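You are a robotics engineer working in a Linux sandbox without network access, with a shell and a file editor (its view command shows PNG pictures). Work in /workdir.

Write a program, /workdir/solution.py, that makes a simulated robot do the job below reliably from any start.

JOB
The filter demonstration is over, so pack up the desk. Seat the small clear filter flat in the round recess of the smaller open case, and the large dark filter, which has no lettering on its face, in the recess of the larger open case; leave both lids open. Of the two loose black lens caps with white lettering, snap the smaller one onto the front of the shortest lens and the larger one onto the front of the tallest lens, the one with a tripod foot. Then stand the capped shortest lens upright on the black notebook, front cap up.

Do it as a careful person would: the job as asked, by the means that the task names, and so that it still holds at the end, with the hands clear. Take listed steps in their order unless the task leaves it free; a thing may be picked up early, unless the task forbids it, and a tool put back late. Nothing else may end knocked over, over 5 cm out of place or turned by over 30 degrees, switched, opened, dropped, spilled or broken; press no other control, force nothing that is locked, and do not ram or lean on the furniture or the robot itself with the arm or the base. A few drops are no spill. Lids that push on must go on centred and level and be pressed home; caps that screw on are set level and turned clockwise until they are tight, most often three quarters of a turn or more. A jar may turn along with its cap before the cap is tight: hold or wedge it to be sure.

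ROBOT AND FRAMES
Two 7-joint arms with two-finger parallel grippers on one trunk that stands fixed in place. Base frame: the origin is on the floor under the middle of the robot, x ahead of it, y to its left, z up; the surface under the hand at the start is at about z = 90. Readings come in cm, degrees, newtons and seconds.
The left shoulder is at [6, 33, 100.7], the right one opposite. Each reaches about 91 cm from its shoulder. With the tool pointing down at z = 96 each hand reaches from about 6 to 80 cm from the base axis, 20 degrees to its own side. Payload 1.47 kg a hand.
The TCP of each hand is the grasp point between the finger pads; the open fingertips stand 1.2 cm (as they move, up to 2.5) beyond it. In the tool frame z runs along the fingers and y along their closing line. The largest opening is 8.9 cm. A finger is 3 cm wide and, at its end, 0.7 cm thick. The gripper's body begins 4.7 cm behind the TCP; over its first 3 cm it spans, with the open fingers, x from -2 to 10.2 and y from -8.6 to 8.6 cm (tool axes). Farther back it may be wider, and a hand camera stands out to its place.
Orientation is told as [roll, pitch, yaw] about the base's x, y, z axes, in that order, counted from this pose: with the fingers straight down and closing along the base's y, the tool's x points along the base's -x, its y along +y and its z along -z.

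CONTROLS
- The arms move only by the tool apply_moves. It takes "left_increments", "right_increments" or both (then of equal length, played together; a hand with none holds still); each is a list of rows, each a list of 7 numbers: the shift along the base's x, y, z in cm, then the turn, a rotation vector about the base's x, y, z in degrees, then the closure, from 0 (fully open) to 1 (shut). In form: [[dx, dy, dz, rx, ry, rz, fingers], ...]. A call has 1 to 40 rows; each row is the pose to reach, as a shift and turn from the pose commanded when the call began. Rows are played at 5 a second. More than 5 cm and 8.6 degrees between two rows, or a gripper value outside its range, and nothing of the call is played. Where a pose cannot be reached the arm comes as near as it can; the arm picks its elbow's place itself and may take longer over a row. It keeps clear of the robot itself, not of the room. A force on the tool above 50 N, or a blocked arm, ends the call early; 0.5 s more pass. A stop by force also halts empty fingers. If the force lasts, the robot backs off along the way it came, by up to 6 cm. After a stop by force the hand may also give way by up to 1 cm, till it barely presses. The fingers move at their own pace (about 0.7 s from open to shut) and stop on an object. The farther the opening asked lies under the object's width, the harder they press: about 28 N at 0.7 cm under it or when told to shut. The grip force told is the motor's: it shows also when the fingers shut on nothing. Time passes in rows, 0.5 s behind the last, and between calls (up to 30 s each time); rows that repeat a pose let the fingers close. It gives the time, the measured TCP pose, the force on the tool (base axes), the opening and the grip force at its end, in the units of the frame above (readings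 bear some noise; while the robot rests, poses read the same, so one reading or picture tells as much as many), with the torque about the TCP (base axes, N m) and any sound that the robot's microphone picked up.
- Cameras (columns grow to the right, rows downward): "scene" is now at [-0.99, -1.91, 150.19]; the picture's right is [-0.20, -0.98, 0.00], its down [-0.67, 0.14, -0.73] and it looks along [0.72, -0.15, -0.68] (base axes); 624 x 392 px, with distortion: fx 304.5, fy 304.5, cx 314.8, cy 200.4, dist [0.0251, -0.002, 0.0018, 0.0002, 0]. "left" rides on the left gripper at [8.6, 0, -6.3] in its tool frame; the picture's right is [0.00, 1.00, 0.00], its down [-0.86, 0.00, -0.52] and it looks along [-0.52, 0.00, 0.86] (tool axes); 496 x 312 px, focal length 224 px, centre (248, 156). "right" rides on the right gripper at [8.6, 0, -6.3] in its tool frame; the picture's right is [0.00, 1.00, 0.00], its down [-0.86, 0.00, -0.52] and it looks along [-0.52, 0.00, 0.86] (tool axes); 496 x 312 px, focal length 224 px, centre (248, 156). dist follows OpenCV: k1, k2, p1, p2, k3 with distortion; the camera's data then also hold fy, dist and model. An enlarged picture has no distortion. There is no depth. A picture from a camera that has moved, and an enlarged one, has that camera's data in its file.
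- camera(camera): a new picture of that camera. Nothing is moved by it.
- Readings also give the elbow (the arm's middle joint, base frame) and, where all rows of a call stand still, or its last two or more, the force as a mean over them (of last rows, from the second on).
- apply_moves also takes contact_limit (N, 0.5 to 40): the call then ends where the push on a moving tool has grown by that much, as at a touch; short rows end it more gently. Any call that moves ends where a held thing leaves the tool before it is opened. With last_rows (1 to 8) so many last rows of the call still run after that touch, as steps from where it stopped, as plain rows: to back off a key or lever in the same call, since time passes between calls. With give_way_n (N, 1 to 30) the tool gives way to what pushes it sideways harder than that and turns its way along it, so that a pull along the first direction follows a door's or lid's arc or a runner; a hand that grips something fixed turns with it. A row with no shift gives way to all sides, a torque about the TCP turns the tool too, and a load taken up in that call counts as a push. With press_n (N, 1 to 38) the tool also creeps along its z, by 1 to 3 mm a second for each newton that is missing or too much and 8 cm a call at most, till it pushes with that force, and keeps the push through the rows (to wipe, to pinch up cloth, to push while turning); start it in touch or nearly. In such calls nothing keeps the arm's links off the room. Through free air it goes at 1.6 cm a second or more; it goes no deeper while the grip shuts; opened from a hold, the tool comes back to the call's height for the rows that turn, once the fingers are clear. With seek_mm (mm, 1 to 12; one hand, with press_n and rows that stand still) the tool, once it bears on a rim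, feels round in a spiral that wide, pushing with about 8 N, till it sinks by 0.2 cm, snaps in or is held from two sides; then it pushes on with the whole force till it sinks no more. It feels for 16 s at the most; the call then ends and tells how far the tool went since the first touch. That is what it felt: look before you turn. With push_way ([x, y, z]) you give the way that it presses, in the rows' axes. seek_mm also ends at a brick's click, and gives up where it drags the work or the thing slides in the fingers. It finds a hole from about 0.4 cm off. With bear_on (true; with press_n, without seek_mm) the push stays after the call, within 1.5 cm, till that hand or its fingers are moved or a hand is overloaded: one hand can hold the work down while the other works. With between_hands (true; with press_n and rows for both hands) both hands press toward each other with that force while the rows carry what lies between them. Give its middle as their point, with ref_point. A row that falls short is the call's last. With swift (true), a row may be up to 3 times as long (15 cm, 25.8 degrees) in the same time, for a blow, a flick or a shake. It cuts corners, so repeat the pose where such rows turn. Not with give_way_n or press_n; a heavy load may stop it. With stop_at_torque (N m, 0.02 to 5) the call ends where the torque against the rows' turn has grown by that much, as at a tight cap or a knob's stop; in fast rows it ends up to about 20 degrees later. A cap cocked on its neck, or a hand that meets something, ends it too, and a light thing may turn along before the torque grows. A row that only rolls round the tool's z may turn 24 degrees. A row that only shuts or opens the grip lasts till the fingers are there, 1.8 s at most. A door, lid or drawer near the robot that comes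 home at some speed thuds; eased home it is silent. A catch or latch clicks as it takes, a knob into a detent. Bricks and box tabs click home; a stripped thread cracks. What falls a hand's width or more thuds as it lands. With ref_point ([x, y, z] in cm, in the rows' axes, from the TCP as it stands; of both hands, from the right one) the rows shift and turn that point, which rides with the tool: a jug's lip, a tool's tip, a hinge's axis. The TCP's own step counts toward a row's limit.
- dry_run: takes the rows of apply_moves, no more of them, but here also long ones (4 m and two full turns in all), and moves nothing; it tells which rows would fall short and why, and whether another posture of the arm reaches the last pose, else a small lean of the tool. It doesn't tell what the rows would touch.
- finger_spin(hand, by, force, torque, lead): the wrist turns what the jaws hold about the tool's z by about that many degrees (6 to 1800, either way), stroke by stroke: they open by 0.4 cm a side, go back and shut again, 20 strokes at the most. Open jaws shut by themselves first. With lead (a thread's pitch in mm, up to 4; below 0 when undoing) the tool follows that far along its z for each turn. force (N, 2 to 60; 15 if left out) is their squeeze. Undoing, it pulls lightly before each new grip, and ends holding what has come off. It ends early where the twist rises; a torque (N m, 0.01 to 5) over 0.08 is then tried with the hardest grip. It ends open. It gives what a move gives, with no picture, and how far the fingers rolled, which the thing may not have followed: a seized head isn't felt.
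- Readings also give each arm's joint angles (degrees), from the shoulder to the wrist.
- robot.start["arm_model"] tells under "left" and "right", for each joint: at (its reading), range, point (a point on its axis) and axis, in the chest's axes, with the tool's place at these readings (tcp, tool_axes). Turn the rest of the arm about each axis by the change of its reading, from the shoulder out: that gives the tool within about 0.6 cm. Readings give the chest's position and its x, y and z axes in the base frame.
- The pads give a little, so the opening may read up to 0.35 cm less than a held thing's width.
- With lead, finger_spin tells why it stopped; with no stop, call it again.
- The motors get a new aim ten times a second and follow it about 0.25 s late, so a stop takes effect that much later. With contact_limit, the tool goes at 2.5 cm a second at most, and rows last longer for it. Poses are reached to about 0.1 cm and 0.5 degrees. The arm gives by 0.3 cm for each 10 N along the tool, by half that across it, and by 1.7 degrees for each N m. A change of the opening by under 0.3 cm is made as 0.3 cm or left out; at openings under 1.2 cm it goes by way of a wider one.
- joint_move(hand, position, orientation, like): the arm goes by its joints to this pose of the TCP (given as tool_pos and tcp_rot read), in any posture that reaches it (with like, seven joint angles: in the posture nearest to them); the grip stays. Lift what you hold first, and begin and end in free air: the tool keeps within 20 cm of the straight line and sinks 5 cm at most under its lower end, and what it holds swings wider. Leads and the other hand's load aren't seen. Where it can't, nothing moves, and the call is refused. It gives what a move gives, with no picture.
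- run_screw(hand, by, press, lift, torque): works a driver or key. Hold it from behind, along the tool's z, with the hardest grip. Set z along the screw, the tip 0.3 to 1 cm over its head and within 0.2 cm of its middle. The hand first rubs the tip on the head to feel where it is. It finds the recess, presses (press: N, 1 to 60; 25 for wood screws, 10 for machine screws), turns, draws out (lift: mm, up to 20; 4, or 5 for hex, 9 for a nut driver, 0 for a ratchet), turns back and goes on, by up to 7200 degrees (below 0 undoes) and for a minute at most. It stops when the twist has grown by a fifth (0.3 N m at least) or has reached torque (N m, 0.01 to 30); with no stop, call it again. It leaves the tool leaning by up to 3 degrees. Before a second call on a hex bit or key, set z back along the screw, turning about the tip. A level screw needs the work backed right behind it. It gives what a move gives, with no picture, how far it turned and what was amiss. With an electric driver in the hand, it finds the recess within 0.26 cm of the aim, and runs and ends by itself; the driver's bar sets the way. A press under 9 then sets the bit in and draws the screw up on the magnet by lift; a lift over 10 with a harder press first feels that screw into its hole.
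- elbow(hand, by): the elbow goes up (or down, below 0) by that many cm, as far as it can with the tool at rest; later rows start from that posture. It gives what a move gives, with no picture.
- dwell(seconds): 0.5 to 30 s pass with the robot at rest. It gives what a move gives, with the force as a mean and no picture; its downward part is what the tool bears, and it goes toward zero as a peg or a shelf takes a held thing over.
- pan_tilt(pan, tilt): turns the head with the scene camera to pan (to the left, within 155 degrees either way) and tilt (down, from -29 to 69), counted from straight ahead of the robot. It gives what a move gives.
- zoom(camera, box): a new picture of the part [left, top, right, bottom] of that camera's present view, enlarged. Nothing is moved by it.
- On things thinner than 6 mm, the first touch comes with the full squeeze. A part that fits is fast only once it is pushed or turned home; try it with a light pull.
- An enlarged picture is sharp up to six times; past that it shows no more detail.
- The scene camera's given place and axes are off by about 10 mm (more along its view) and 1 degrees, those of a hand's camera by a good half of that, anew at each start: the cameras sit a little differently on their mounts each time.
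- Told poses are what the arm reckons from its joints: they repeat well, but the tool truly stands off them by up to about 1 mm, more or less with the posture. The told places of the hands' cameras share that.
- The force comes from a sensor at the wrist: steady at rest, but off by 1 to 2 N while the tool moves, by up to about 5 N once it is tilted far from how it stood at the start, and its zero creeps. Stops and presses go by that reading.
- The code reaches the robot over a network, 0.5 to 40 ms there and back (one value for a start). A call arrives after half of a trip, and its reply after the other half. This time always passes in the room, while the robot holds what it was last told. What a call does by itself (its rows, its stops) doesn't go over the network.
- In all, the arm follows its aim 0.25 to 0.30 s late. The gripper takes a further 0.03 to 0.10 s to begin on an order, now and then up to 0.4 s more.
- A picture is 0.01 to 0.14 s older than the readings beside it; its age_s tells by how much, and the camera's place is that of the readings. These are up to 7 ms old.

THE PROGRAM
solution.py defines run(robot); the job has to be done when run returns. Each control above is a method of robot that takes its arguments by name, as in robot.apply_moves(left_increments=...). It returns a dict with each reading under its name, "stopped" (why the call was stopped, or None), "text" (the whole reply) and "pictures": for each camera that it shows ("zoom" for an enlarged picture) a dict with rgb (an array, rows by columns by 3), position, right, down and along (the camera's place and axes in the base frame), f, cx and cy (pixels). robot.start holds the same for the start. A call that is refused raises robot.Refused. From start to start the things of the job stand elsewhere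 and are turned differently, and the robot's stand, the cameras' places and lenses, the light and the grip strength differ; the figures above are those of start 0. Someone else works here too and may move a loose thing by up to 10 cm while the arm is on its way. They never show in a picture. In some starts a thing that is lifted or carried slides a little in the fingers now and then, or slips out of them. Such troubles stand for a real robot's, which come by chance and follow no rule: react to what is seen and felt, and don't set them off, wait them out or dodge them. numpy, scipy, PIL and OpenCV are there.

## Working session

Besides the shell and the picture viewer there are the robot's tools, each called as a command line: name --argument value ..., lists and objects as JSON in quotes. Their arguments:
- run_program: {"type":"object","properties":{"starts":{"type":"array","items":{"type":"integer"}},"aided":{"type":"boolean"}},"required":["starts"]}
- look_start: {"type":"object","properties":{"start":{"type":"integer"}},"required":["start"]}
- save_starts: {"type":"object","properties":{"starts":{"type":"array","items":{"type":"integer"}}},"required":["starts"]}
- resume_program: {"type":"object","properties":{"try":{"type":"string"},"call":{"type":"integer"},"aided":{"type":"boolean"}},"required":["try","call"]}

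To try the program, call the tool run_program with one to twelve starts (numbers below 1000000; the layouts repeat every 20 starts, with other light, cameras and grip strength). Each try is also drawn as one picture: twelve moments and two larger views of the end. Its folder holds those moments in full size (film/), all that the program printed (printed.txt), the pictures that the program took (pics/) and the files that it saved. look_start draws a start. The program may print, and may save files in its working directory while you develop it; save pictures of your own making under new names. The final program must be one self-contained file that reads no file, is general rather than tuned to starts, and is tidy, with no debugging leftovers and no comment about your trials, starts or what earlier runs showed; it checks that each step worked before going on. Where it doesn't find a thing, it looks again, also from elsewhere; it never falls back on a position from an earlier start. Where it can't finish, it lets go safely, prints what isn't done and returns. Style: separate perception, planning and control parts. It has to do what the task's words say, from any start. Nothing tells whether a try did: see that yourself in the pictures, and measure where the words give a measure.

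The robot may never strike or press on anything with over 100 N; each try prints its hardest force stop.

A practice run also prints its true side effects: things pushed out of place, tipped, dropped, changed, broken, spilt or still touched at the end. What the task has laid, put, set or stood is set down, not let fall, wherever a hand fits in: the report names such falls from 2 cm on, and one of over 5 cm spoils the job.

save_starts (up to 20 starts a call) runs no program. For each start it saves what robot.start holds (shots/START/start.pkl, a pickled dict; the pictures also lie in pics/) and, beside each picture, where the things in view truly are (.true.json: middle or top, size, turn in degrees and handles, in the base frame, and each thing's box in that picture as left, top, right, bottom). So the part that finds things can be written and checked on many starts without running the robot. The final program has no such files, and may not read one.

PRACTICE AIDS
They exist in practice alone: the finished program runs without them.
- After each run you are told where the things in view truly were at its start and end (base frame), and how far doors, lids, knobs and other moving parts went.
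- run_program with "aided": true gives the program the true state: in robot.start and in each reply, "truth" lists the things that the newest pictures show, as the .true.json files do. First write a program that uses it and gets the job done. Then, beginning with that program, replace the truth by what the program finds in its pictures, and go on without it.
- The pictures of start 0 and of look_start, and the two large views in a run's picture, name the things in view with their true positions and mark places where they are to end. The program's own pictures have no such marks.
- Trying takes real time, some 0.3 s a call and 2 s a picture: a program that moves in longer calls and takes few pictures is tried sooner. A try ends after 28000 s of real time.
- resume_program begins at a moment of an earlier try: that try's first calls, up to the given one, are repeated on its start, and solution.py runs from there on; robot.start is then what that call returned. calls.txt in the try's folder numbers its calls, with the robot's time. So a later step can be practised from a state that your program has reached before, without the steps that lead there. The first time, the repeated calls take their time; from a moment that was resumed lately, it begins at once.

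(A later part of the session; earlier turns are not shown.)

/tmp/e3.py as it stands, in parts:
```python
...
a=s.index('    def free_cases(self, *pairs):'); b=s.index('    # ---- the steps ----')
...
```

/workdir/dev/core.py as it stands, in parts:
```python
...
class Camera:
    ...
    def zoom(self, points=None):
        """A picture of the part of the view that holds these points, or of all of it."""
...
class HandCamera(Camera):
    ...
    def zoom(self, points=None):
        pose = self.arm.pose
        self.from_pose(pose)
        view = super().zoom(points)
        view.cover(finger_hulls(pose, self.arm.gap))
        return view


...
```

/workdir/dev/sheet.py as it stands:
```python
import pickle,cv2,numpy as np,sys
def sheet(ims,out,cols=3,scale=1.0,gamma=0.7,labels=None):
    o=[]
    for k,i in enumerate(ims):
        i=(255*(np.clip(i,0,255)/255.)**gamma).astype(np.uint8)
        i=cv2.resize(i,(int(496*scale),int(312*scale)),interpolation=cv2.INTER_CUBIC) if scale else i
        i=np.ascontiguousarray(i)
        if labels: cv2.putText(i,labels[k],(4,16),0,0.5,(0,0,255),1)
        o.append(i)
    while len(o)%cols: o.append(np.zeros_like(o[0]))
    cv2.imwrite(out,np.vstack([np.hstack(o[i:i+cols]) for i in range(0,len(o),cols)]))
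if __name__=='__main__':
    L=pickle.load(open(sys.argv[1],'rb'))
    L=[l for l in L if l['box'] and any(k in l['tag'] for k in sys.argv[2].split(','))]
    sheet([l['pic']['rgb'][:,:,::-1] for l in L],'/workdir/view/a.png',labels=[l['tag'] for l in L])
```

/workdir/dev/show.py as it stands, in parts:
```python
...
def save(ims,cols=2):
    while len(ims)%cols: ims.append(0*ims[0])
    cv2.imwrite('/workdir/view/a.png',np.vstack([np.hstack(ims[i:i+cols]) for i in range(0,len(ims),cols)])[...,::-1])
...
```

run_program --starts '[220,221,222,223,224,225,226,227,228,229]'

```text
start 220: the program ran to its end; ended at 748 s after 495 calls; force stops 0; side effects: none; picture: runs/048_start220/film.png
truly, at the start (base frame, cm): 58mm UV filter middle [42.4, -4.5, 90.3], turned -67.0 degrees; 58mm UV filter case top [59.4, 1.5, 90.3], turned 147.0 degrees; 77mm polarizing filter middle [34.0, -13.0, 90.2], turned -90.0 degrees; 77mm polarizing filter case top [49.0, -13.0, 90.3], turned 90.0 degrees; standard prime lens middle [43.0, -26.0, 93.6], turned -90.0 degrees; telephoto zoom lens middle [47.0, 15.0, 101.5], turned -90.0 degrees; standard prime rear cap middle [43.0, -26.0, 90.7], turned -90.0 degrees; notebook middle [47.0, -43.0, 90.6], turned -90.0 degrees; telephoto lens focus ring middle [47.0, 15.0, 107.3], turned to 0.0 degrees (shut 0.0, open 110.0); telephoto lens zoom ring middle [47.0, 15.0, 102.5], turned to 0.0 degrees (shut 0.0, open 80.0); standard lens focus ring middle [43.0, -26.0, 94.9], turned to 0.0 degrees (shut 0.0, open 110.0); tripod collar middle [47.0, 13.6, 97.2], turned to 0.0 degrees (shut 0.0, open 90.0); 77mm polarizer ring middle [34.0, -13.0, 90.6], turned to -0.0 degrees (shut 0.0, open 360.0); telephoto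 zoom front cap middle [33.0, 15.0, 90.4], turned -90.0 degrees; standard prime front cap middle [32.0, -29.0, 90.4], turned -90.0 degrees; 77mm polarizing filter case middle [49.0, -13.0, 90.4], turned 90.0 degrees
truly, at the end (base frame, cm): 58mm UV filter middle [59.4, 1.6, 90.7], turned -32.0 degrees; 58mm UV filter case top [59.4, 1.5, 90.3], turned 147.0 degrees; 77mm polarizing filter middle [49.1, -13.0, 90.5], turned -91.0 degrees; 77mm polarizing filter case top [49.0, -13.0, 90.3], turned 90.0 degrees; standard prime lens middle [47.2, -43.0, 94.9], turned -95.0 degrees; telephoto zoom lens middle [47.0, 15.0, 101.5], turned -90.0 degrees; standard prime rear cap middle [47.2, -43.0, 92.0], turned -95.0 degrees; notebook middle [47.0, -43.0, 90.6], turned -90.0 degrees
truly, parts that move: telephoto lens focus ring turns from 0 (shut) to 110 (open) degrees: 0 at the start, 0 to 0 on the way, 0 at the end; telephoto lens zoom ring turns from 0 (shut) to 80 (open) degrees: 0 at the start, 0 to 0 on the way, 0 at the end; standard lens focus ring turns from 0 (shut) to 110 (open) degrees: 0 at the start, 0 to 0 on the way, 0 at the end; tripod collar turns from 0 (shut) to 90 (open) degrees: 0 at the start, 0 to 0 on the way, 0 at the end; 77mm polarizer ring turns from 0 (shut) to 360 (open) degrees: -0 at the start, -0.3 to -0 on the way, -0.2 at the end; 77mm polarizing filter case lid turns from 0 (shut) to 175 (open) degrees: 175 at the start, 175 to 175 on the way, 175 at the end; 58mm UV filter case lid turns from 0 (shut) to 175 (open) degrees: 175 at the start, 175 to 175 on the way, 175 at the end; 58mm neutral density filter case lid turns from 0 (shut) to 175 (open) degrees: -0 at the start, -0 to -0 on the way, -0 at the end

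start 221: the program ran to its end; ended at 954 s after 615 calls; force stops 0; side effects: none; picture: runs/048_start221/film.png
truly, at the start (base frame, cm): 58mm UV filter middle [40.9, 9.9, 90.3], turned 38.0 degrees; 58mm UV filter case top [57.7, 16.7, 90.3], turned 83.0 degrees; 77mm polarizing filter middle [44.0, 2.0, 90.2], turned -90.0 degrees; 77mm polarizing filter case top [59.0, 2.0, 90.3], turned 90.0 degrees; standard prime lens middle [53.0, -11.0, 93.6], turned -90.0 degrees; telephoto zoom lens middle [57.0, 30.0, 101.5], turned -90.0 degrees; standard prime rear cap middle [53.0, -11.0, 90.7], turned -90.0 degrees; notebook middle [57.0, -28.0, 90.6], turned -90.0 degrees; telephoto lens focus ring middle [57.0, 30.0, 107.3], turned to 0.0 degrees (shut 0.0, open 110.0); telephoto lens zoom ring middle [57.0, 30.0, 102.5], turned to 0.0 degrees (shut 0.0, open 80.0); tripod collar middle [57.0, 28.6, 97.2], turned to 0.0 degrees (shut 0.0, open 90.0); telephoto zoom front cap middle [43.0, 30.0, 90.4], turned -90.0 degrees; standard prime front cap middle [42.0, -14.0, 90.4], turned -90.0 degrees; standard lens focus ring middle [53.0, -11.0, 94.9], turned to 0.0 degrees (shut 0.0, open 110.0); 77mm polarizer ring middle [44.0, 2.0, 90.6], turned to -0.0 degrees (shut 0.0, open 360.0)
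truly, at the end (base frame, cm): 58mm UV filter middle [56.6, 14.0, 90.7], turned 3.0 degrees; 58mm UV filter case top [56.5, 14.0, 90.3], turned 83.0 degrees; 77mm polarizing filter middle [59.1, 1.9, 90.5], turned -61.0 degrees; 77mm polarizing filter case top [59.1, 2.0, 90.3], turned 90.0 degrees; standard prime lens middle [57.3, -28.2, 94.9], turned -88.0 degrees; telephoto zoom lens middle [57.1, 30.0, 101.5], turned -90.0 degrees; standard prime rear cap middle [57.3, -28.2, 92.0], turned -88.0 degrees; notebook middle [57.0, -28.0, 90.6], turned -90.0 degrees
truly, parts that move: telephoto lens focus ring turns from 0 (shut) to 110 (open) degrees: 0 at the start, 0 to 0 on the way, 0 at the end; telephoto lens zoom ring turns from 0 (shut) to 80 (open) degrees: 0 at the start, 0 to 0 on the way, 0 at the end; tripod collar turns from 0 (shut) to 90 (open) degrees: 0 at the start, 0 to 0 on the way, 0 at the end; standard lens focus ring turns from 0 (shut) to 110 (open) degrees: 0 at the start, 0 to 0.3 on the way, 0.3 at the end; 77mm polarizer ring turns from 0 (shut) to 360 (open) degrees: -0 at the start, -1.5 to -0 on the way, -1.5 at the end; 58mm UV filter case lid turns from 0 (shut) to 175 (open) degrees: 175 at the start, 175 to 175 on the way, 175 at the end; 77mm polarizing filter case lid turns from 0 (shut) to 175 (open) degrees: 175 at the start, 175 to 175 on the way, 175 at the end; 58mm neutral density filter case lid turns from 0 (shut) to 175 (open) degrees: -0 at the start, -0 to -0 on the way, -0 at the end

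start 222: the program ran to its end; ended at 930 s after 602 calls; force stops 0; side effects: none; picture: runs/048_start222/film.png
truly, at the start (base frame, cm): 58mm UV filter middle [42.3, 10.9, 90.3], turned -146.0 degrees; 58mm UV filter case top [66.3, 20.4, 90.3], turned -94.0 degrees; 77mm polarizing filter middle [39.0, 2.0, 90.2], turned -90.0 degrees; 77mm polarizing filter case top [54.0, 2.0, 90.3], turned 90.0 degrees; standard prime lens middle [48.0, -11.0, 93.6], turned -90.0 degrees; telephoto zoom lens middle [52.0, 30.0, 101.5], turned -90.0 degrees; standard prime rear cap middle [48.0, -11.0, 90.7], turned -90.0 degrees; notebook middle [51.1, -26.7, 90.6], turned -87.0 degrees; telephoto lens focus ring middle [52.0, 30.0, 107.3], turned to 0.0 degrees (shut 0.0, open 110.0); telephoto lens zoom ring middle [52.0, 30.0, 102.5], turned to 0.0 degrees (shut 0.0, open 80.0); tripod collar middle [52.0, 28.6, 97.2], turned to 0.0 degrees (shut 0.0, open 90.0); telephoto zoom front cap middle [38.0, 30.0, 90.4], turned -90.0 degrees; standard lens focus ring middle [48.0, -11.0, 94.9], turned to 0.0 degrees (shut 0.0, open 110.0); standard prime front cap middle [37.0, -14.0, 90.4], turned -90.0 degrees; 77mm polarizer ring middle [39.0, 2.0, 90.6], turned to -0.0 degrees (shut 0.0, open 360.0); telephoto zoom rear cap middle [52.0, 30.0, 90.7], turned -90.0 degrees
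truly, at the end (base frame, cm): 58mm UV filter middle [66.4, 20.4, 90.7], turned -145.0 degrees; 58mm UV filter case top [66.3, 20.4, 90.3], turned -94.0 degrees; 77mm polarizing filter middle [54.0, 2.0, 90.5], turned -65.0 degrees; 77mm polarizing filter case top [54.0, 2.0, 90.3], turned 90.0 degrees; standard prime lens middle [51.2, -26.9, 94.9], turned -88.0 degrees; telephoto zoom lens middle [52.0, 30.0, 101.5], turned -90.0 degrees; standard prime rear cap middle [51.2, -26.9, 92.0], turned -88.0 degrees; notebook middle [51.1, -26.7, 90.6], turned -87.0 degrees
truly, parts that move: telephoto lens focus ring turns from 0 (shut) to 110 (open) degrees: 0 at the start, 0 to 0 on the way, 0 at the end; telephoto lens zoom ring turns from 0 (shut) to 80 (open) degrees: 0 at the start, 0 to 0 on the way, 0 at the end; tripod collar turns from 0 (shut) to 90 (open) degrees: 0 at the start, 0 to 0 on the way, 0 at the end; standard lens focus ring turns from 0 (shut) to 110 (open) degrees: 0 at the start, 0 to 0 on the way, 0 at the end; 77mm polarizer ring turns from 0 (shut) to 360 (open) degrees: -0 at the start, -5.7 to -0 on the way, -2.8 at the end; 58mm UV filter case lid turns from 0 (shut) to 175 (open) degrees: 175 at the start, 175 to 175 on the way, 175 at the end; 77mm polarizing filter case lid turns from 0 (shut) to 175 (open) degrees: 175 at the start, 175 to 175 on the way, 175 at the end; 58mm polarizing filter case lid turns from 0 (shut) to 175 (open) degrees: -0 at the start, -0 to -0 on the way, -0 at the end

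start 223: the program ran to its end; ended at 1295 s after 826 calls; force stops 0; side effects: none; picture: runs/048_start223/film.png
truly, at the start (base frame, cm): 58mm UV filter middle [37.3, 16.5, 90.3], turned -123.0 degrees; 58mm UV filter case top [59.4, 16.4, 90.3], turned -141.0 degrees; 77mm polarizing filter middle [44.0, 7.0, 90.2], turned -90.0 degrees; 77mm polarizing filter case top [59.0, 7.3, 90.9], turned 90.0 degrees; standard prime lens middle [53.0, -6.0, 93.6], turned -90.0 degrees; telephoto zoom lens middle [57.0, 35.0, 101.5], turned -90.0 degrees; standard prime rear cap middle [53.0, -6.0, 90.7], turned -90.0 degrees; notebook middle [57.0, -23.0, 90.6], turned -90.0 degrees; telephoto lens focus ring middle [57.0, 35.0, 107.3], turned to 0.0 degrees (shut 0.0, open 110.0); telephoto lens zoom ring middle [57.0, 35.0, 102.5], turned to 0.0 degrees (shut 0.0, open 80.0); tripod collar middle [57.0, 33.6, 97.2], turned to 0.0 degrees (shut 0.0, open 90.0); standard prime front cap middle [42.0, -9.0, 90.4], turned -90.0 degrees; telephoto zoom front cap middle [43.0, 35.0, 90.4], turned -90.0 degrees; standard lens focus ring middle [53.0, -6.0, 94.9], turned to 0.0 degrees (shut 0.0, open 110.0); 58mm UV filter case lid middle [54.4, 22.5, 90.5], turned to 175.0 degrees (shut 0.0, open 175.0); 77mm polarizer ring middle [44.0, 7.0, 90.6], turned to -0.0 degrees (shut 0.0, open 360.0)
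truly, at the end (base frame, cm): 58mm UV filter middle [59.5, 16.3, 90.7], turned -113.0 degrees; 58mm UV filter case top [59.4, 16.4, 90.3], turned -141.0 degrees; 77mm polarizing filter middle [58.3, 5.7, 90.5], turned -45.0 degrees; 77mm polarizing filter case top [58.4, 5.7, 90.3], turned 90.0 degrees; standard prime lens middle [57.3, -23.0, 94.9], turned -89.0 degrees; telephoto zoom lens middle [57.1, 34.9, 101.5], turned -90.0 degrees; standard prime rear cap middle [57.3, -23.0, 92.0], turned -89.0 degrees; notebook middle [57.0, -23.0, 90.6], turned -90.0 degrees
truly, parts that move: telephoto lens focus ring turns from 0 (shut) to 110 (open) degrees: 0 at the start, 0 to 0 on the way, 0 at the end; telephoto lens zoom ring turns from 0 (shut) to 80 (open) degrees: 0 at the start, 0 to 0 on the way, 0 at the end; tripod collar turns from 0 (shut) to 90 (open) degrees: 0 at the start, 0 to 0 on the way, 0 at the end; standard lens focus ring turns from 0 (shut) to 110 (open) degrees: 0 at the start, 0 to 0 on the way, 0 at the end; 58mm UV filter case lid turns from 0 (shut) to 175 (open) degrees: 175 at the start, 175 to 175 on the way, 175 at the end; 77mm polarizer ring turns from 0 (shut) to 360 (open) degrees: -0 at the start, -0.5 to -0 on the way, -0.4 at the end; 77mm polarizing filter case lid turns from 0 (shut) to 175 (open) degrees: 175 at the start, 175 to 175 on the way, 175 at the end; 58mm polarizing filter case lid turns from 0 (shut) to 175 (open) degrees: -0 at the start, -0 to -0 on the way, -0 at the end

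start 224: the program ran to its end; ended at 811 s after 532 calls; force stops 0; side effects: none; picture: runs/048_start224/film.png
truly, at the start (base frame, cm): 58mm UV filter middle [42.2, 4.5, 90.3], turned 61.0 degrees; 58mm UV filter case top [65.7, 1.0, 90.3], turned 129.0 degrees; 77mm polarizing filter middle [34.0, -8.0, 90.2], turned -90.0 degrees; 77mm polarizing filter case top [49.0, -8.0, 90.3], turned 90.0 degrees; standard prime lens middle [43.0, -21.0, 93.6], turned -90.0 degrees; telephoto zoom lens middle [47.0, 20.0, 101.5], turned -90.0 degrees; standard prime rear cap middle [43.0, -21.0, 90.7], turned -90.0 degrees; notebook middle [46.2, -38.9, 90.6], turned -5.0 degrees; telephoto lens focus ring middle [47.0, 20.0, 107.3], turned to 0.0 degrees (shut 0.0, open 110.0); telephoto lens zoom ring middle [47.0, 20.0, 102.5], turned to 0.0 degrees (shut 0.0, open 80.0); tripod collar middle [47.0, 18.6, 97.2], turned to 0.0 degrees (shut 0.0, open 90.0); standard lens focus ring middle [43.0, -21.0, 94.9], turned to 0.0 degrees (shut 0.0, open 110.0); standard prime front cap middle [32.0, -24.0, 90.4], turned -90.0 degrees; telephoto zoom front cap middle [33.0, 20.0, 90.4], turned -90.0 degrees; 77mm polarizer ring middle [34.0, -8.0, 90.6], turned to -0.0 degrees (shut 0.0, open 360.0); telephoto zoom rear cap middle [47.0, 20.0, 90.7], turned -90.0 degrees
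truly, at the end (base frame, cm): 58mm UV filter middle [65.7, 1.0, 90.7], turned 120.0 degrees; 58mm UV filter case top [65.7, 1.0, 90.3], turned 129.0 degrees; 77mm polarizing filter middle [49.0, -8.0, 90.5], turned -92.0 degrees; 77mm polarizing filter case top [49.1, -8.0, 90.3], turned 90.0 degrees; standard prime lens middle [46.8, -39.0, 94.9], turned -86.0 degrees; telephoto zoom lens middle [47.0, 20.0, 101.5], turned -90.0 degrees; standard prime rear cap middle [46.8, -39.0, 92.0], turned -86.0 degrees; notebook middle [46.2, -38.9, 90.6], turned -5.0 degrees
truly, parts that move: telephoto lens focus ring turns from 0 (shut) to 110 (open) degrees: 0 at the start, 0 to 0 on the way, 0 at the end; telephoto lens zoom ring turns from 0 (shut) to 80 (open) degrees: 0 at the start, 0 to 0 on the way, 0 at the end; tripod collar turns from 0 (shut) to 90 (open) degrees: 0 at the start, 0 to 0 on the way, 0 at the end; standard lens focus ring turns from 0 (shut) to 110 (open) degrees: 0 at the start, 0 to 0 on the way, 0 at the end; 77mm polarizer ring turns from 0 (shut) to 360 (open) degrees: -0 at the start, -0.5 to -0 on the way, -0.5 at the end; 77mm polarizing filter case lid turns from 0 (shut) to 175 (open) degrees: 175 at the start, 175 to 175 on the way, 175 at the end; wide lens focus ring turns from 0 (shut) to 110 (open) degrees: 0 at the start, 0 to 0 on the way, 0 at the end; 58mm UV filter case lid turns from 0 (shut) to 175 (open) degrees: 175 at the start, 175 to 175 on the way, 175 at the end

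start 225: the program ran to its end; ended at 833 s after 537 calls; force stops 0; side effects: none; picture: runs/048_start225/film.png
truly, at the start (base frame, cm): 58mm UV filter middle [32.8, 3.6, 90.3], turned 166.0 degrees; 58mm UV filter case top [55.9, 14.8, 90.3], turned 65.0 degrees; 77mm polarizing filter middle [39.0, -3.0, 90.2], turned -90.0 degrees; 77mm polarizing filter case top [54.0, -3.0, 90.3], turned 90.0 degrees; standard prime lens middle [48.0, -16.0, 93.6], turned -90.0 degrees; telephoto zoom lens middle [52.0, 25.0, 101.5], turned -90.0 degrees; standard prime rear cap middle [48.0, -16.0, 90.7], turned -90.0 degrees; notebook middle [52.0, -33.0, 90.6], turned -90.0 degrees; standard lens focus ring middle [48.0, -16.0, 94.9], turned to 0.0 degrees (shut 0.0, open 110.0); standard prime front cap middle [37.0, -19.0, 90.4], turned -90.0 degrees; telephoto lens focus ring middle [52.0, 25.0, 107.3], turned to 0.0 degrees (shut 0.0, open 110.0); 77mm polarizer ring middle [39.0, -3.0, 90.6], turned to -0.0 degrees (shut 0.0, open 360.0); telephoto lens zoom ring middle [52.0, 25.0, 102.5], turned to 0.0 degrees (shut 0.0, open 80.0); 77mm polarizing filter case middle [54.0, -3.0, 90.4], turned 90.0 degrees; tripod collar middle [52.0, 23.6, 97.2], turned to 0.0 degrees (shut 0.0, open 90.0); telephoto zoom front cap middle [38.0, 25.0, 90.4], turned -90.0 degrees
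truly, at the end (base frame, cm): 58mm UV filter middle [57.5, 11.0, 90.7], turned -158.0 degrees; 58mm UV filter case top [57.5, 10.9, 90.3], turned 67.0 degrees; 77mm polarizing filter middle [54.0, -3.0, 90.5], turned -60.0 degrees; 77mm polarizing filter case top [54.0, -3.0, 90.3], turned 90.0 degrees; standard prime lens middle [52.4, -33.2, 94.9], turned -92.0 degrees; telephoto zoom lens middle [52.1, 25.0, 101.5], turned -90.0 degrees; standard prime rear cap middle [52.4, -33.2, 92.0], turned -92.0 degrees; notebook middle [52.0, -33.0, 90.6], turned -90.0 degrees
truly, parts that move: standard lens focus ring turns from 0 (shut) to 110 (open) degrees: 0 at the start, 0 to 0 on the way, 0 at the end; telephoto lens focus ring turns from 0 (shut) to 110 (open) degrees: 0 at the start, 0 to 0 on the way, 0 at the end; 77mm polarizer ring turns from 0 (shut) to 360 (open) degrees: -0 at the start, -0.2 to -0 on the way, -0.2 at the end; telephoto lens zoom ring turns from 0 (shut) to 80 (open) degrees: 0 at the start, 0 to 0 on the way, 0 at the end; tripod collar turns from 0 (shut) to 90 (open) degrees: 0 at the start, 0 to 0 on the way, 0 at the end; 58mm UV filter case lid turns from 0 (shut) to 175 (open) degrees: 175 at the start, 175 to 175 on the way, 175 at the end; 77mm polarizing filter case lid turns from 0 (shut) to 175 (open) degrees: 175 at the start, 175 to 175 on the way, 175 at the end; 58mm neutral density filter case lid turns from 0 (shut) to 175 (open) degrees: -0 at the start, -0 to -0 on the way, -0 at the end

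start 226: the program ran to its end; ended at 984 s after 628 calls; force stops 0; side effects: none; picture: runs/048_start226/film.png
truly, at the start (base frame, cm): 58mm UV filter middle [39.4, 10.6, 90.3], turned 168.0 degrees; 58mm UV filter case top [62.4, 14.8, 90.3], turned 168.0 degrees; 77mm polarizing filter middle [39.0, -8.0, 90.2], turned -90.0 degrees; 77mm polarizing filter case top [54.0, -8.0, 90.3], turned 90.0 degrees; standard prime lens middle [48.0, -21.0, 93.6], turned -90.0 degrees; telephoto zoom lens middle [52.0, 20.0, 101.5], turned -90.0 degrees; standard prime rear cap middle [48.0, -21.0, 90.7], turned -90.0 degrees; notebook middle [52.0, -38.0, 90.6], turned -90.0 degrees; telephoto lens focus ring middle [52.0, 20.0, 107.3], turned to 0.0 degrees (shut 0.0, open 110.0); telephoto lens zoom ring middle [52.0, 20.0, 102.5], turned to 0.0 degrees (shut 0.0, open 80.0); tripod collar middle [52.0, 18.6, 97.2], turned to 0.0 degrees (shut 0.0, open 90.0); standard lens focus ring middle [48.0, -21.0, 94.9], turned to 0.0 degrees (shut 0.0, open 110.0); standard prime front cap middle [37.0, -24.0, 90.4], turned -90.0 degrees; telephoto zoom front cap middle [38.0, 20.0, 90.4], turned -90.0 degrees; 77mm polarizer ring middle [39.0, -8.0, 90.6], turned to -0.0 degrees (shut 0.0, open 360.0); telephoto zoom rear cap middle [52.0, 20.0, 90.7], turned -90.0 degrees
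truly, at the end (base frame, cm): 58mm UV filter middle [65.4, 14.7, 90.7], turned 136.0 degrees; 58mm UV filter case top [65.4, 14.7, 90.3], turned 168.0 degrees; 77mm polarizing filter middle [54.0, -8.0, 90.5], turned -89.0 degrees; 77mm polarizing filter case top [54.0, -8.0, 90.3], turned 90.0 degrees; standard prime lens middle [52.4, -38.1, 94.9], turned -92.0 degrees; telephoto zoom lens middle [52.0, 20.0, 101.5], turned -90.0 degrees; standard prime rear cap middle [52.4, -38.1, 92.0], turned -92.0 degrees; notebook middle [52.0, -38.0, 90.6], turned -90.0 degrees
truly, parts that move: telephoto lens focus ring turns from 0 (shut) to 110 (open) degrees: 0 at the start, 0 to 0 on the way, 0 at the end; telephoto lens zoom ring turns from 0 (shut) to 80 (open) degrees: 0 at the start, 0 to 0 on the way, 0 at the end; tripod collar turns from 0 (shut) to 90 (open) degrees: 0 at the start, 0 to 0 on the way, 0 at the end; standard lens focus ring turns from 0 (shut) to 110 (open) degrees: 0 at the start, 0 to 0 on the way, 0 at the end; 77mm polarizer ring turns from 0 (shut) to 360 (open) degrees: -0 at the start, -0 to 0.2 on the way, 0.2 at the end; 77mm polarizing filter case lid turns from 0 (shut) to 175 (open) degrees: 175 at the start, 175 to 175 on the way, 175 at the end; 58mm UV filter case lid turns from 0 (shut) to 175 (open) degrees: 175 at the start, 175 to 175 on the way, 175 at the end; 58mm neutral density filter case lid turns from 0 (shut) to 175 (open) degrees: -0 at the start, -0 to -0 on the way, -0 at the end
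Not done: putting the large cap on the tall lens; the fingers missed the large cap.

start 227: the program ran to its end; ended at 896 s after 566 calls; force stops 0; side effects: none; picture: runs/048_start227/film.png
truly, at the start (base frame, cm): 58mm UV filter middle [39.7, 3.7, 90.3], turned -165.0 degrees; 58mm UV filter case top [72.5, 11.3, 90.7], turned -43.0 degrees; 77mm polarizing filter middle [44.0, -3.0, 90.2], turned -90.0 degrees; 77mm polarizing filter case top [58.9, -3.1, 90.6], turned 91.0 degrees; standard prime lens middle [53.0, -16.0, 93.6], turned -90.0 degrees; telephoto zoom lens middle [57.0, 25.0, 101.5], turned -90.0 degrees; standard prime rear cap middle [53.0, -16.0, 90.7], turned -90.0 degrees; notebook middle [57.0, -33.0, 90.6], turned -90.0 degrees; telephoto lens focus ring middle [57.0, 25.0, 107.3], turned to 0.0 degrees (shut 0.0, open 110.0); telephoto lens zoom ring middle [57.0, 25.0, 102.5], turned to 0.0 degrees (shut 0.0, open 80.0); standard lens focus ring middle [53.0, -16.0, 94.9], turned to 0.0 degrees (shut 0.0, open 110.0); standard prime front cap middle [42.0, -19.0, 90.4], turned -90.0 degrees; 77mm polarizer ring middle [44.0, -3.0, 90.6], turned to 0.0 degrees (shut 0.0, open 360.0); tripod collar middle [57.0, 23.6, 97.2], turned to 0.0 degrees (shut 0.0, open 90.0); telephoto zoom front cap middle [43.0, 25.0, 90.4], turned -90.0 degrees; 77mm polarizing filter case middle [58.9, -3.1, 90.6], turned 91.0 degrees
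truly, at the end (base frame, cm): 58mm UV filter middle [71.4, 15.1, 90.7], turned -109.0 degrees; 58mm UV filter case top [71.4, 15.1, 90.3], turned -42.0 degrees; 77mm polarizing filter middle [58.8, -2.9, 90.5], turned -62.0 degrees; 77mm polarizing filter case top [58.8, -2.9, 90.3], turned 93.0 degrees; standard prime lens middle [57.0, -33.0, 94.9], turned -93.0 degrees; telephoto zoom lens middle [57.2, 25.0, 101.5], turned -90.0 degrees; standard prime rear cap middle [57.0, -33.0, 92.0], turned -93.0 degrees; notebook middle [57.0, -33.0, 90.6], turned -90.0 degrees
truly, parts that move: telephoto lens focus ring turns from 0 (shut) to 110 (open) degrees: 0 at the start, 0 to 0 on the way, 0 at the end; telephoto lens zoom ring turns from 0 (shut) to 80 (open) degrees: 0 at the start, 0 to 0 on the way, 0 at the end; standard lens focus ring turns from 0 (shut) to 110 (open) degrees: 0 at the start, 0 to 0.9 on the way, 0.9 at the end; 77mm polarizer ring turns from 0 (shut) to 360 (open) degrees: 0 at the start, -0.2 to 0 on the way, -0.2 at the end; tripod collar turns from 0 (shut) to 90 (open) degrees: 0 at the start, 0 to 0 on the way, 0 at the end; 58mm UV filter case lid turns from 0 (shut) to 175 (open) degrees: 175 at the start, 175 to 175 on the way, 175 at the end; 77mm polarizing filter case lid turns from 0 (shut) to 175 (open) degrees: 175 at the start, 175 to 175 on the way, 175 at the end; 58mm neutral density filter case lid turns from 0 (shut) to 175 (open) degrees: -0 at the start, -0 to -0 on the way, -0 at the end

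start 228: the program ran to its end; ended at 834 s after 556 calls; force stops 0; side effects: none; picture: runs/048_start228/film.png
truly, at the start (base frame, cm): 58mm UV filter middle [38.0, 14.7, 90.3], turned 99.0 degrees; 58mm UV filter case top [67.1, 19.5, 90.3], turned 164.0 degrees; 77mm polarizing filter middle [34.0, -3.0, 90.2], turned -90.0 degrees; 77mm polarizing filter case top [49.0, -3.0, 90.3], turned 90.0 degrees; standard prime lens middle [43.0, -16.0, 93.6], turned -90.0 degrees; telephoto zoom lens middle [47.0, 25.0, 101.5], turned -90.0 degrees; standard prime rear cap middle [43.0, -16.0, 90.7], turned -90.0 degrees; notebook middle [47.0, -33.0, 90.6], turned -90.0 degrees; telephoto lens focus ring middle [47.0, 25.0, 107.3], turned to 0.0 degrees (shut 0.0, open 110.0); telephoto lens zoom ring middle [47.0, 25.0, 102.5], turned to 0.0 degrees (shut 0.0, open 80.0); tripod collar middle [47.0, 23.6, 97.2], turned to 0.0 degrees (shut 0.0, open 90.0); telephoto zoom front cap middle [33.0, 25.0, 90.4], turned -90.0 degrees; standard lens focus ring middle [43.0, -16.0, 94.9], turned to 0.0 degrees (shut 0.0, open 110.0); standard prime front cap middle [32.0, -19.0, 90.4], turned -90.0 degrees; telephoto zoom rear cap middle [47.0, 25.0, 90.7], turned -90.0 degrees; 77mm polarizer ring middle [34.0, -3.0, 90.6], turned to -0.0 degrees (shut 0.0, open 360.0)
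truly, at the end (base frame, cm): 58mm UV filter middle [67.1, 19.5, 90.7], turned 147.0 degrees; 58mm UV filter case top [67.0, 19.5, 90.3], turned 164.0 degrees; 77mm polarizing filter middle [49.0, -3.0, 90.5], turned -58.0 degrees; 77mm polarizing filter case top [49.0, -3.0, 90.3], turned 90.0 degrees; standard prime lens middle [47.4, -33.1, 94.9], turned -95.0 degrees; telephoto zoom lens middle [47.0, 25.0, 101.5], turned -90.0 degrees; standard prime rear cap middle [47.4, -33.1, 92.0], turned -95.0 degrees; notebook middle [47.0, -33.0, 90.6], turned -90.0 degrees
truly, parts that move: telephoto lens focus ring turns from 0 (shut) to 110 (open) degrees: 0 at the start, 0 to 0 on the way, 0 at the end; telephoto lens zoom ring turns from 0 (shut) to 80 (open) degrees: 0 at the start, 0 to 0 on the way, 0 at the end; tripod collar turns from 0 (shut) to 90 (open) degrees: 0 at the start, 0 to 0 on the way, 0 at the end; standard lens focus ring turns from 0 (shut) to 110 (open) degrees: 0 at the start, 0 to 0 on the way, 0 at the end; 77mm polarizer ring turns from 0 (shut) to 360 (open) degrees: -0 at the start, -0.3 to -0 on the way, -0.3 at the end; 77mm polarizing filter case lid turns from 0 (shut) to 175 (open) degrees: 175 at the start, 175 to 175 on the way, 175 at the end; 58mm neutral density filter case lid turns from 0 (shut) to 175 (open) degrees: -0 at the start, -0 to -0 on the way, -0 at the end; 58mm polarizing filter case lid turns from 0 (shut) to 175 (open) degrees: -0 at the start, -0 to -0 on the way, -0 at the end

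start 229: the program ran to its end; ended at 765 s after 499 calls; force stops 0; side effects: none; picture: runs/048_start229/film.png
truly, at the start (base frame, cm): 58mm UV filter middle [18.3, 47.3, 90.3], turned 4.0 degrees; 58mm UV filter case top [30.7, 71.1, 90.3], turned 175.0 degrees; 77mm polarizing filter middle [33.2, 36.1, 90.2], turned -45.0 degrees; 77mm polarizing filter case top [43.8, 46.7, 90.3], turned 135.0 degrees; standard prime lens middle [48.8, 33.3, 93.6], turned -45.0 degrees; telephoto zoom lens middle [22.6, 65.1, 101.5], turned -45.0 degrees; standard prime rear cap middle [48.8, 33.3, 90.7], turned -45.0 degrees; notebook middle [65.0, 23.7, 90.6], turned -142.0 degrees; standard prime front cap middle [43.1, 23.4, 90.4], turned -45.0 degrees; standard lens focus ring middle [48.8, 33.3, 94.9], turned to 0.0 degrees (shut 0.0, open 110.0); 77mm polarizer ring middle [33.2, 36.1, 90.6], turned to -0.0 degrees (shut 0.0, open 360.0)
truly, at the end (base frame, cm): 58mm UV filter middle [34.5, 72.7, 90.7], turned 19.0 degrees; 58mm UV filter case top [34.5, 72.8, 90.3], turned 176.0 degrees; 77mm polarizing filter middle [43.8, 46.6, 90.5], turned -12.0 degrees; 77mm polarizing filter case top [43.8, 46.7, 90.3], turned 135.0 degrees; standard prime lens middle [64.9, 23.6, 94.9], turned -45.0 degrees; telephoto zoom lens middle [22.6, 65.1, 101.5], turned -45.0 degrees; standard prime rear cap middle [64.9, 23.6, 92.0], turned -45.0 degrees; notebook middle [65.0, 23.7, 90.6], turned -142.0 degrees; telephoto zoom front cap middle [22.6, 65.1, 112.3], turned -46.0 degrees; telephoto lens focus ring middle [22.6, 65.1, 107.3], turned to 0.0 degrees (shut 0.0, open 110.0); telephoto lens zoom ring middle [22.6, 65.1, 102.5], turned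 to 0.0 degrees (shut 0.0, open 80.0); tripod collar middle [23.6, 64.1, 97.2], turned to 0.0 degrees (shut 0.0, open 90.0); telephoto zoom rear cap middle [22.6, 65.1, 90.7], turned -45.0 degrees
truly, parts that move: standard lens focus ring turns from 0 (shut) to 110 (open) degrees: 0 at the start, 0 to 0 on the way, 0 at the end; 77mm polarizer ring turns from 0 (shut) to 360 (open) degrees: -0 at the start, -0.1 to -0 on the way, -0.1 at the end; telephoto lens focus ring turns from 0 (shut) to 110 (open) degrees: 0 at the start, 0 to 0 on the way, 0 at the end; telephoto lens zoom ring turns from 0 (shut) to 80 (open) degrees: 0 at the start, 0 to 0 on the way, 0 at the end; tripod collar turns from 0 (shut) to 90 (open) degrees: 0 at the start, 0 to 0 on the way, 0 at the end; 77mm polarizing filter case lid turns from 0 (shut) to 175 (open) degrees: 175 at the start, 175 to 175 on the way, 175 at the end; 58mm neutral density filter case lid turns from 0 (shut) to 175 (open) degrees: -0 at the start, -0 to -0 on the way, -0 at the end; 58mm UV filter case lid turns from 0 (shut) to 175 (open) degrees: 175 at the start, 175 to 175 on the way, 175 at the end
```

```bash
cd /workdir/runs/048_start226; ls; ls pics | wc -l; ls pics | tail -12; wc -l calls.txt; sed -n 430,560p calls.txt | cut -c1-220
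```

```text
calls.txt
film
film.png
pics
printed.txt
solution.py
188
643_zoom.json
643_zoom.png
646_zoom.json
646_zoom.png
649_zoom.json
649_zoom.png
652_zoom.json
652_zoom.png
655_zoom.json
655_zoom.png
666_zoom.json
666_zoom.png
628 calls.txt
430 681.5 s apply_moves
431 682.2 s apply_moves
432 682.2 s zoom
433 684.4 s apply_moves
434 685.3 s apply_moves
435 687.2 s joint_move
436 687.2 s zoom
437 688.8 s joint_move
438 691.8 s apply_moves
439 691.8 s zoom
440 696.4 s apply_moves
441 698.3 s apply_moves
442 698.3 s zoom
443 699.5 s apply_moves
444 704.0 s apply_moves
445 705.8 s apply_moves
446 705.8 s zoom
447 706.7 s apply_moves
448 708.5 s apply_moves
449 709.4 s apply_moves
450 713.9 s apply_moves
451 714.6 s apply_moves
452 715.4 s apply_moves
453 716.5 s apply_moves
454 717.4 s apply_moves
455 718.3 s apply_moves
456 720.5 s apply_moves
457 721.8 s apply_moves
458 724.2 s apply_moves
459 724.2 s zoom
460 728.8 s apply_moves
461 729.5 s apply_moves
462 729.5 s zoom
463 730.4 s joint_move
464 732.6 s apply_moves
465 733.9 s apply_moves
466 734.6 s apply_moves
467 739.2 s apply_moves
468 740.7 s apply_moves
469 741.8 s apply_moves
470 742.9 s apply_moves
471 743.9 s apply_moves
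472 744.8 s apply_moves
473 745.7 s apply_moves
474 750.3 s apply_moves
475 751.2 s apply_moves
476 751.2 s zoom
477 755.8 s apply_moves
478 756.5 s apply_moves
479 756.5 s zoom
480 757.5 s joint_move
481 759.6 s apply_moves
482 760.9 s apply_moves
483 761.7 s apply_moves
484 766.2 s apply_moves
485 767.7 s apply_moves
486 768.9 s apply_moves
487 770.0 s apply_moves
488 770.9 s apply_moves
489 771.8 s apply_moves
490 772.8 s apply_moves
491 777.3 s apply_moves
492 778.2 s apply_moves
493 778.3 s zoom
494 782.8 s apply_moves
495 783.5 s apply_moves
496 783.5 s zoom
497 784.5 s joint_move
498 786.6 s apply_moves
499 788.0 s apply_moves
500 788.7 s apply_moves
501 793.2 s apply_moves
502 794.8 s apply_moves
503 795.9 s apply_moves
504 797.0 s apply_moves
505 797.9 s apply_moves
506 798.9 s apply_moves
507 799.8 s apply_moves
508 804.4 s apply_moves
509 805.3 s apply_moves
510 805.3 s zoom
511 809.9 s apply_moves
512 810.6 s apply_moves
513 810.6 s zoom
514 811.5 s joint_move
515 813.7 s apply_moves
516 815.0 s apply_moves
517 815.7 s apply_moves
518 820.3 s apply_moves
519 821.8 s apply_moves
520 822.5 s apply_moves
521 823.2 s apply_moves
522 824.0 s apply_moves
523 825.1 s apply_moves
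524 826.2 s apply_moves
525 827.4 s apply_moves
526 828.3 s apply_moves
527 829.2 s apply_moves
528 833.8 s apply_moves
529 834.7 s apply_moves
530 834.7 s zoom
531 839.2 s apply_moves
532 840.0 s apply_moves
533 840.0 s zoom
534 840.9 s joint_move
535 843.1 s apply_moves
536 844.4 s apply_moves
537 845.1 s apply_moves
538 849.7 s apply_moves
539 851.2 s apply_moves
540 851.9 s apply_moves
541 852.6 s apply_moves
542 853.4 s apply_moves
543 854.5 s apply_moves
544 855.6 s apply_moves
545 856.6 s apply_moves
546 857.5 s apply_moves
547 858.4 s apply_moves
548 863.0 s apply_moves
549 863.9 s apply_moves
550 863.9 s zoom
551 868.5 s apply_moves
552 869.2 s apply_moves
553 869.2 s zoom
554 870.2 s joint_move
555 872.3 s apply_moves
556 873.6 s apply_moves
557 874.4 s apply_moves
558 879.1 s apply_moves
559 880.7 s apply_moves
560 881.8 s apply_moves
```

View /workdir/runs/048_start226/film.png

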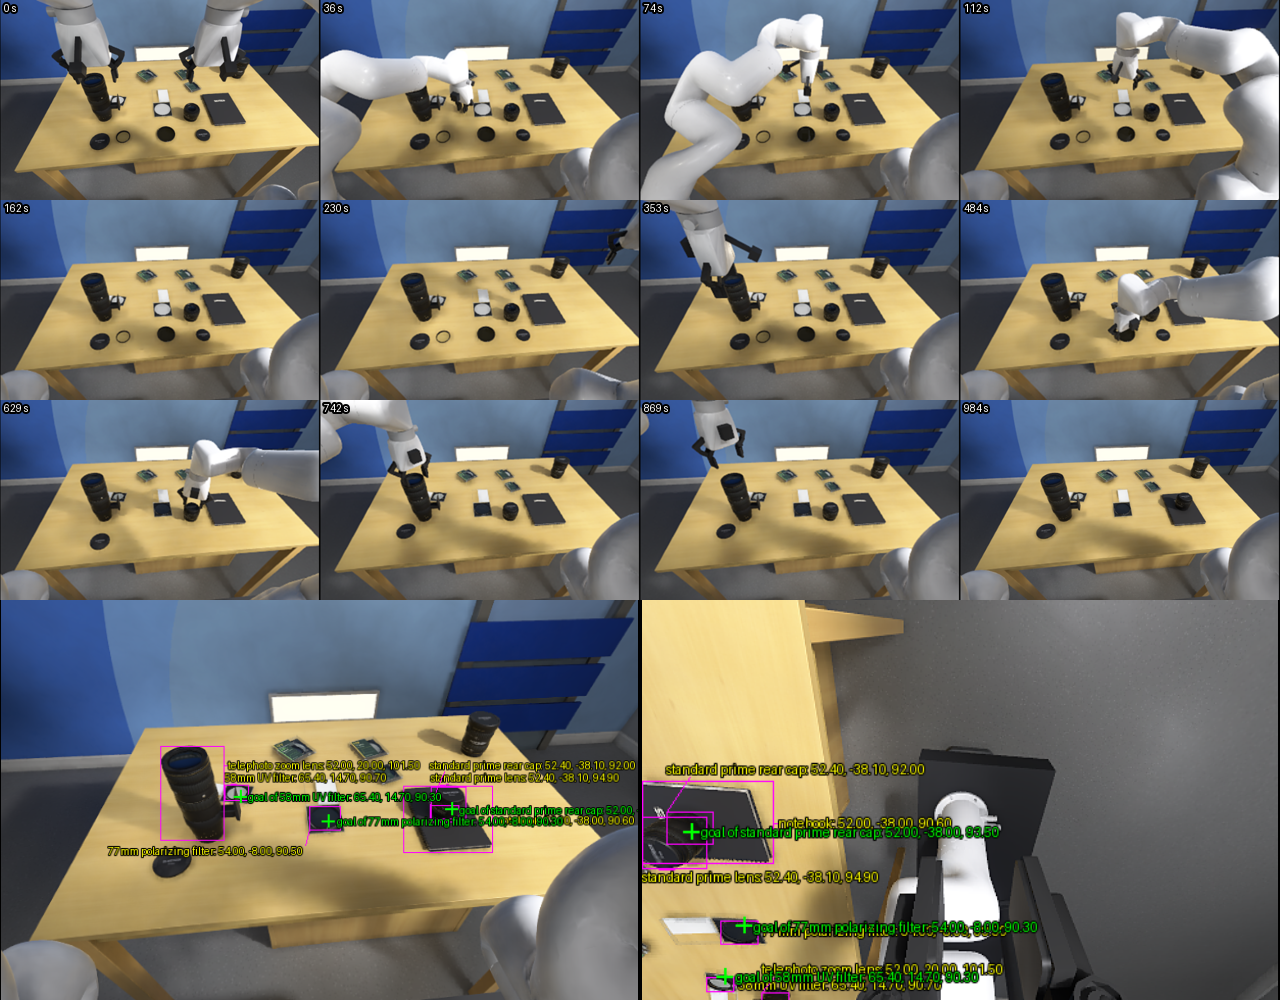

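```bash
cd /workdir/runs/048_start226; ls pics | grep png | sed -n 62,80p | tr '\n' ' '; cd /workdir; grep -n "def landing_places" -A22 src/c_plan.py; cat dev/show.py | head -40; python3 - <<'E'
from PIL import Image
import glob
fs=sorted(glob.glob('/workdir/runs/048_start226/pics/*zoom.png'))
sel=[f for f in fs if 440<=int(f.split('/')[-1][:3])<=520]
print([f.split('/')[-1] for f in sel])
W=Image.new('RGB',(496*3,312*3))
for i,f in enumerate(sel[:9]):
    W.paste(Image.open(f).resize((496,312)),(496*(i%3),312*(i//3)))
W.save('/workdir/view/a.png')
E
```

```text
388_zoom.png 392_zoom.png 396_zoom.png 399_zoom.png 402_zoom.png 413_zoom.png 477_zoom.png 479_zoom.png 482_zoom.png 486_zoom.png 489_zoom.png 492_zoom.png 497_zoom.png 510_zoom.png 513_zoom.png 528_zoom.png 531_zoom.png 545_zoom.png 549_zoom.png 245:def landing_places(desk, thing):
246-    """The dark things on which a fallen thing may have come to lie, the nearest first."""
247-    kinds = {"cap": ("lens", "case"), "lens": ("book",)}.get(thing.kind, ("case",))
248-    bases = [(obstacles_of(base)[0].plan_distance(thing.fell_from), base) for base in desk.standing(thing)
249-             if base.kind in kinds and thing.fell_from[2] > base.top[2] - 1]
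250-    return [base for apart, base in sorted(bases, key=lambda pair: pair[0]) if apart < 8]
251-
252-
253-@dataclass(frozen=True)
254-class Station:
255-    """A tool pose at which the fingers work, and how good it is."""
256-    merit: float
257-    grip: Grip
258-    pose: Pose
259-
260-
261-class Planner:
262-    """Chooses from where one hand looks, how it takes hold and which way it travels."""
263-    LEAST_ROOM = 0.7
264-    TRAVEL_ROOM = 2.0
265-    DETOUR_ROUNDS = 250
266-
267-    def __init__(self, kinematics, desk, view_from):
import sys,glob,pickle; sys.path.insert(0,'/workdir/dev')
from trace_run import *
from sheet import sheet
def load(run): return pickle.load(open(glob.glob(f'/workdir/runs/{run}*/log.pkl')[0],'rb'))
def tool(l):
    h=l['cam']; ax=Rotation.from_euler('xyz',l['read'][h+'_tcp_rot'],degrees=True).as_matrix()@TOOL_DOWN
    up=-ax[:,2]; return Pose(np.array(l['read'][h+'_tool_pos']),bearing(leaning(up).T@-ax[:,0]),up),l['read'][h+'_finger_gap']
def mk(l,err=None):
    m=Mount(l['pic']); m.gains=l.get('gains',m.gains)
    if err is not None: m.error=np.array(err,float)
    v=View(l['pic'],m)
    if l['cam']!='scene': v.cover(finger_hulls(*tool(l)))
    return v
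def overlay(v,shape,at,up=UP,reach=.2,k=2):
    im=cv2.resize((255*(v.rgb/255)**.7).astype(np.uint8),None,fx=k,fy=k,interpolation=cv2.INTER_CUBIC)
    e,_=trace(v,shape,at,up,reach)
    if len(e):
        m=shape.miss(*v.rays(e),at,up)
        for p,d in zip(e,m): cv2.circle(im,tuple(((p+.5)*k).astype(int)),2,(0,255,0) if abs(d)<.06 else (255,0,0) if d>0 else (0,0,255),-1)
    return im
def save(ims,cols=2):
    while len(ims)%cols: ims.append(0*ims[0])
    cv2.imwrite('/workdir/view/a.png',np.vstack([np.hstack(ims[i:i+cols]) for i in range(0,len(ims),cols)])[...,::-1])
def known_desk(l,without=()):
    D=Desk()
    for t in D.things:
        x=l['T'].get(TN.get(t.name))
        if x and t.name not in without:
            c=np.array(x.get('top',x.get('centre')),float); t.at=flat(c)+(90+t.rest_height)*UP; t.doubt=.3
            t.yaw=x['yaw']-(90 if t.kind=='case' else 0)
    return D
def loud(): core.NOTE[0]=lambda *a,level=0: print(*[x.name if isinstance(x,Thing) else f'({x.at.round(2)} t{tilt_of(x.up):.1f} s{x.support:.2f} v{x.seen:.2f})' if isinstance(x,Fit) else x for x in a])
if __name__=='__main__':
    L=load(sys.argv[1]); idx=eval(sys.argv[2]); sheet([L[i-1]['pic']['rgb'][...,::-1] for i in idx],'/workdir/view/a.png',labels=[str(i) for i in idx],cols=3)
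['477_zoom.png', '479_zoom.png', '482_zoom.png', '486_zoom.png', '489_zoom.png', '492_zoom.png', '497_zoom.png', '510_zoom.png', '513_zoom.png']
```

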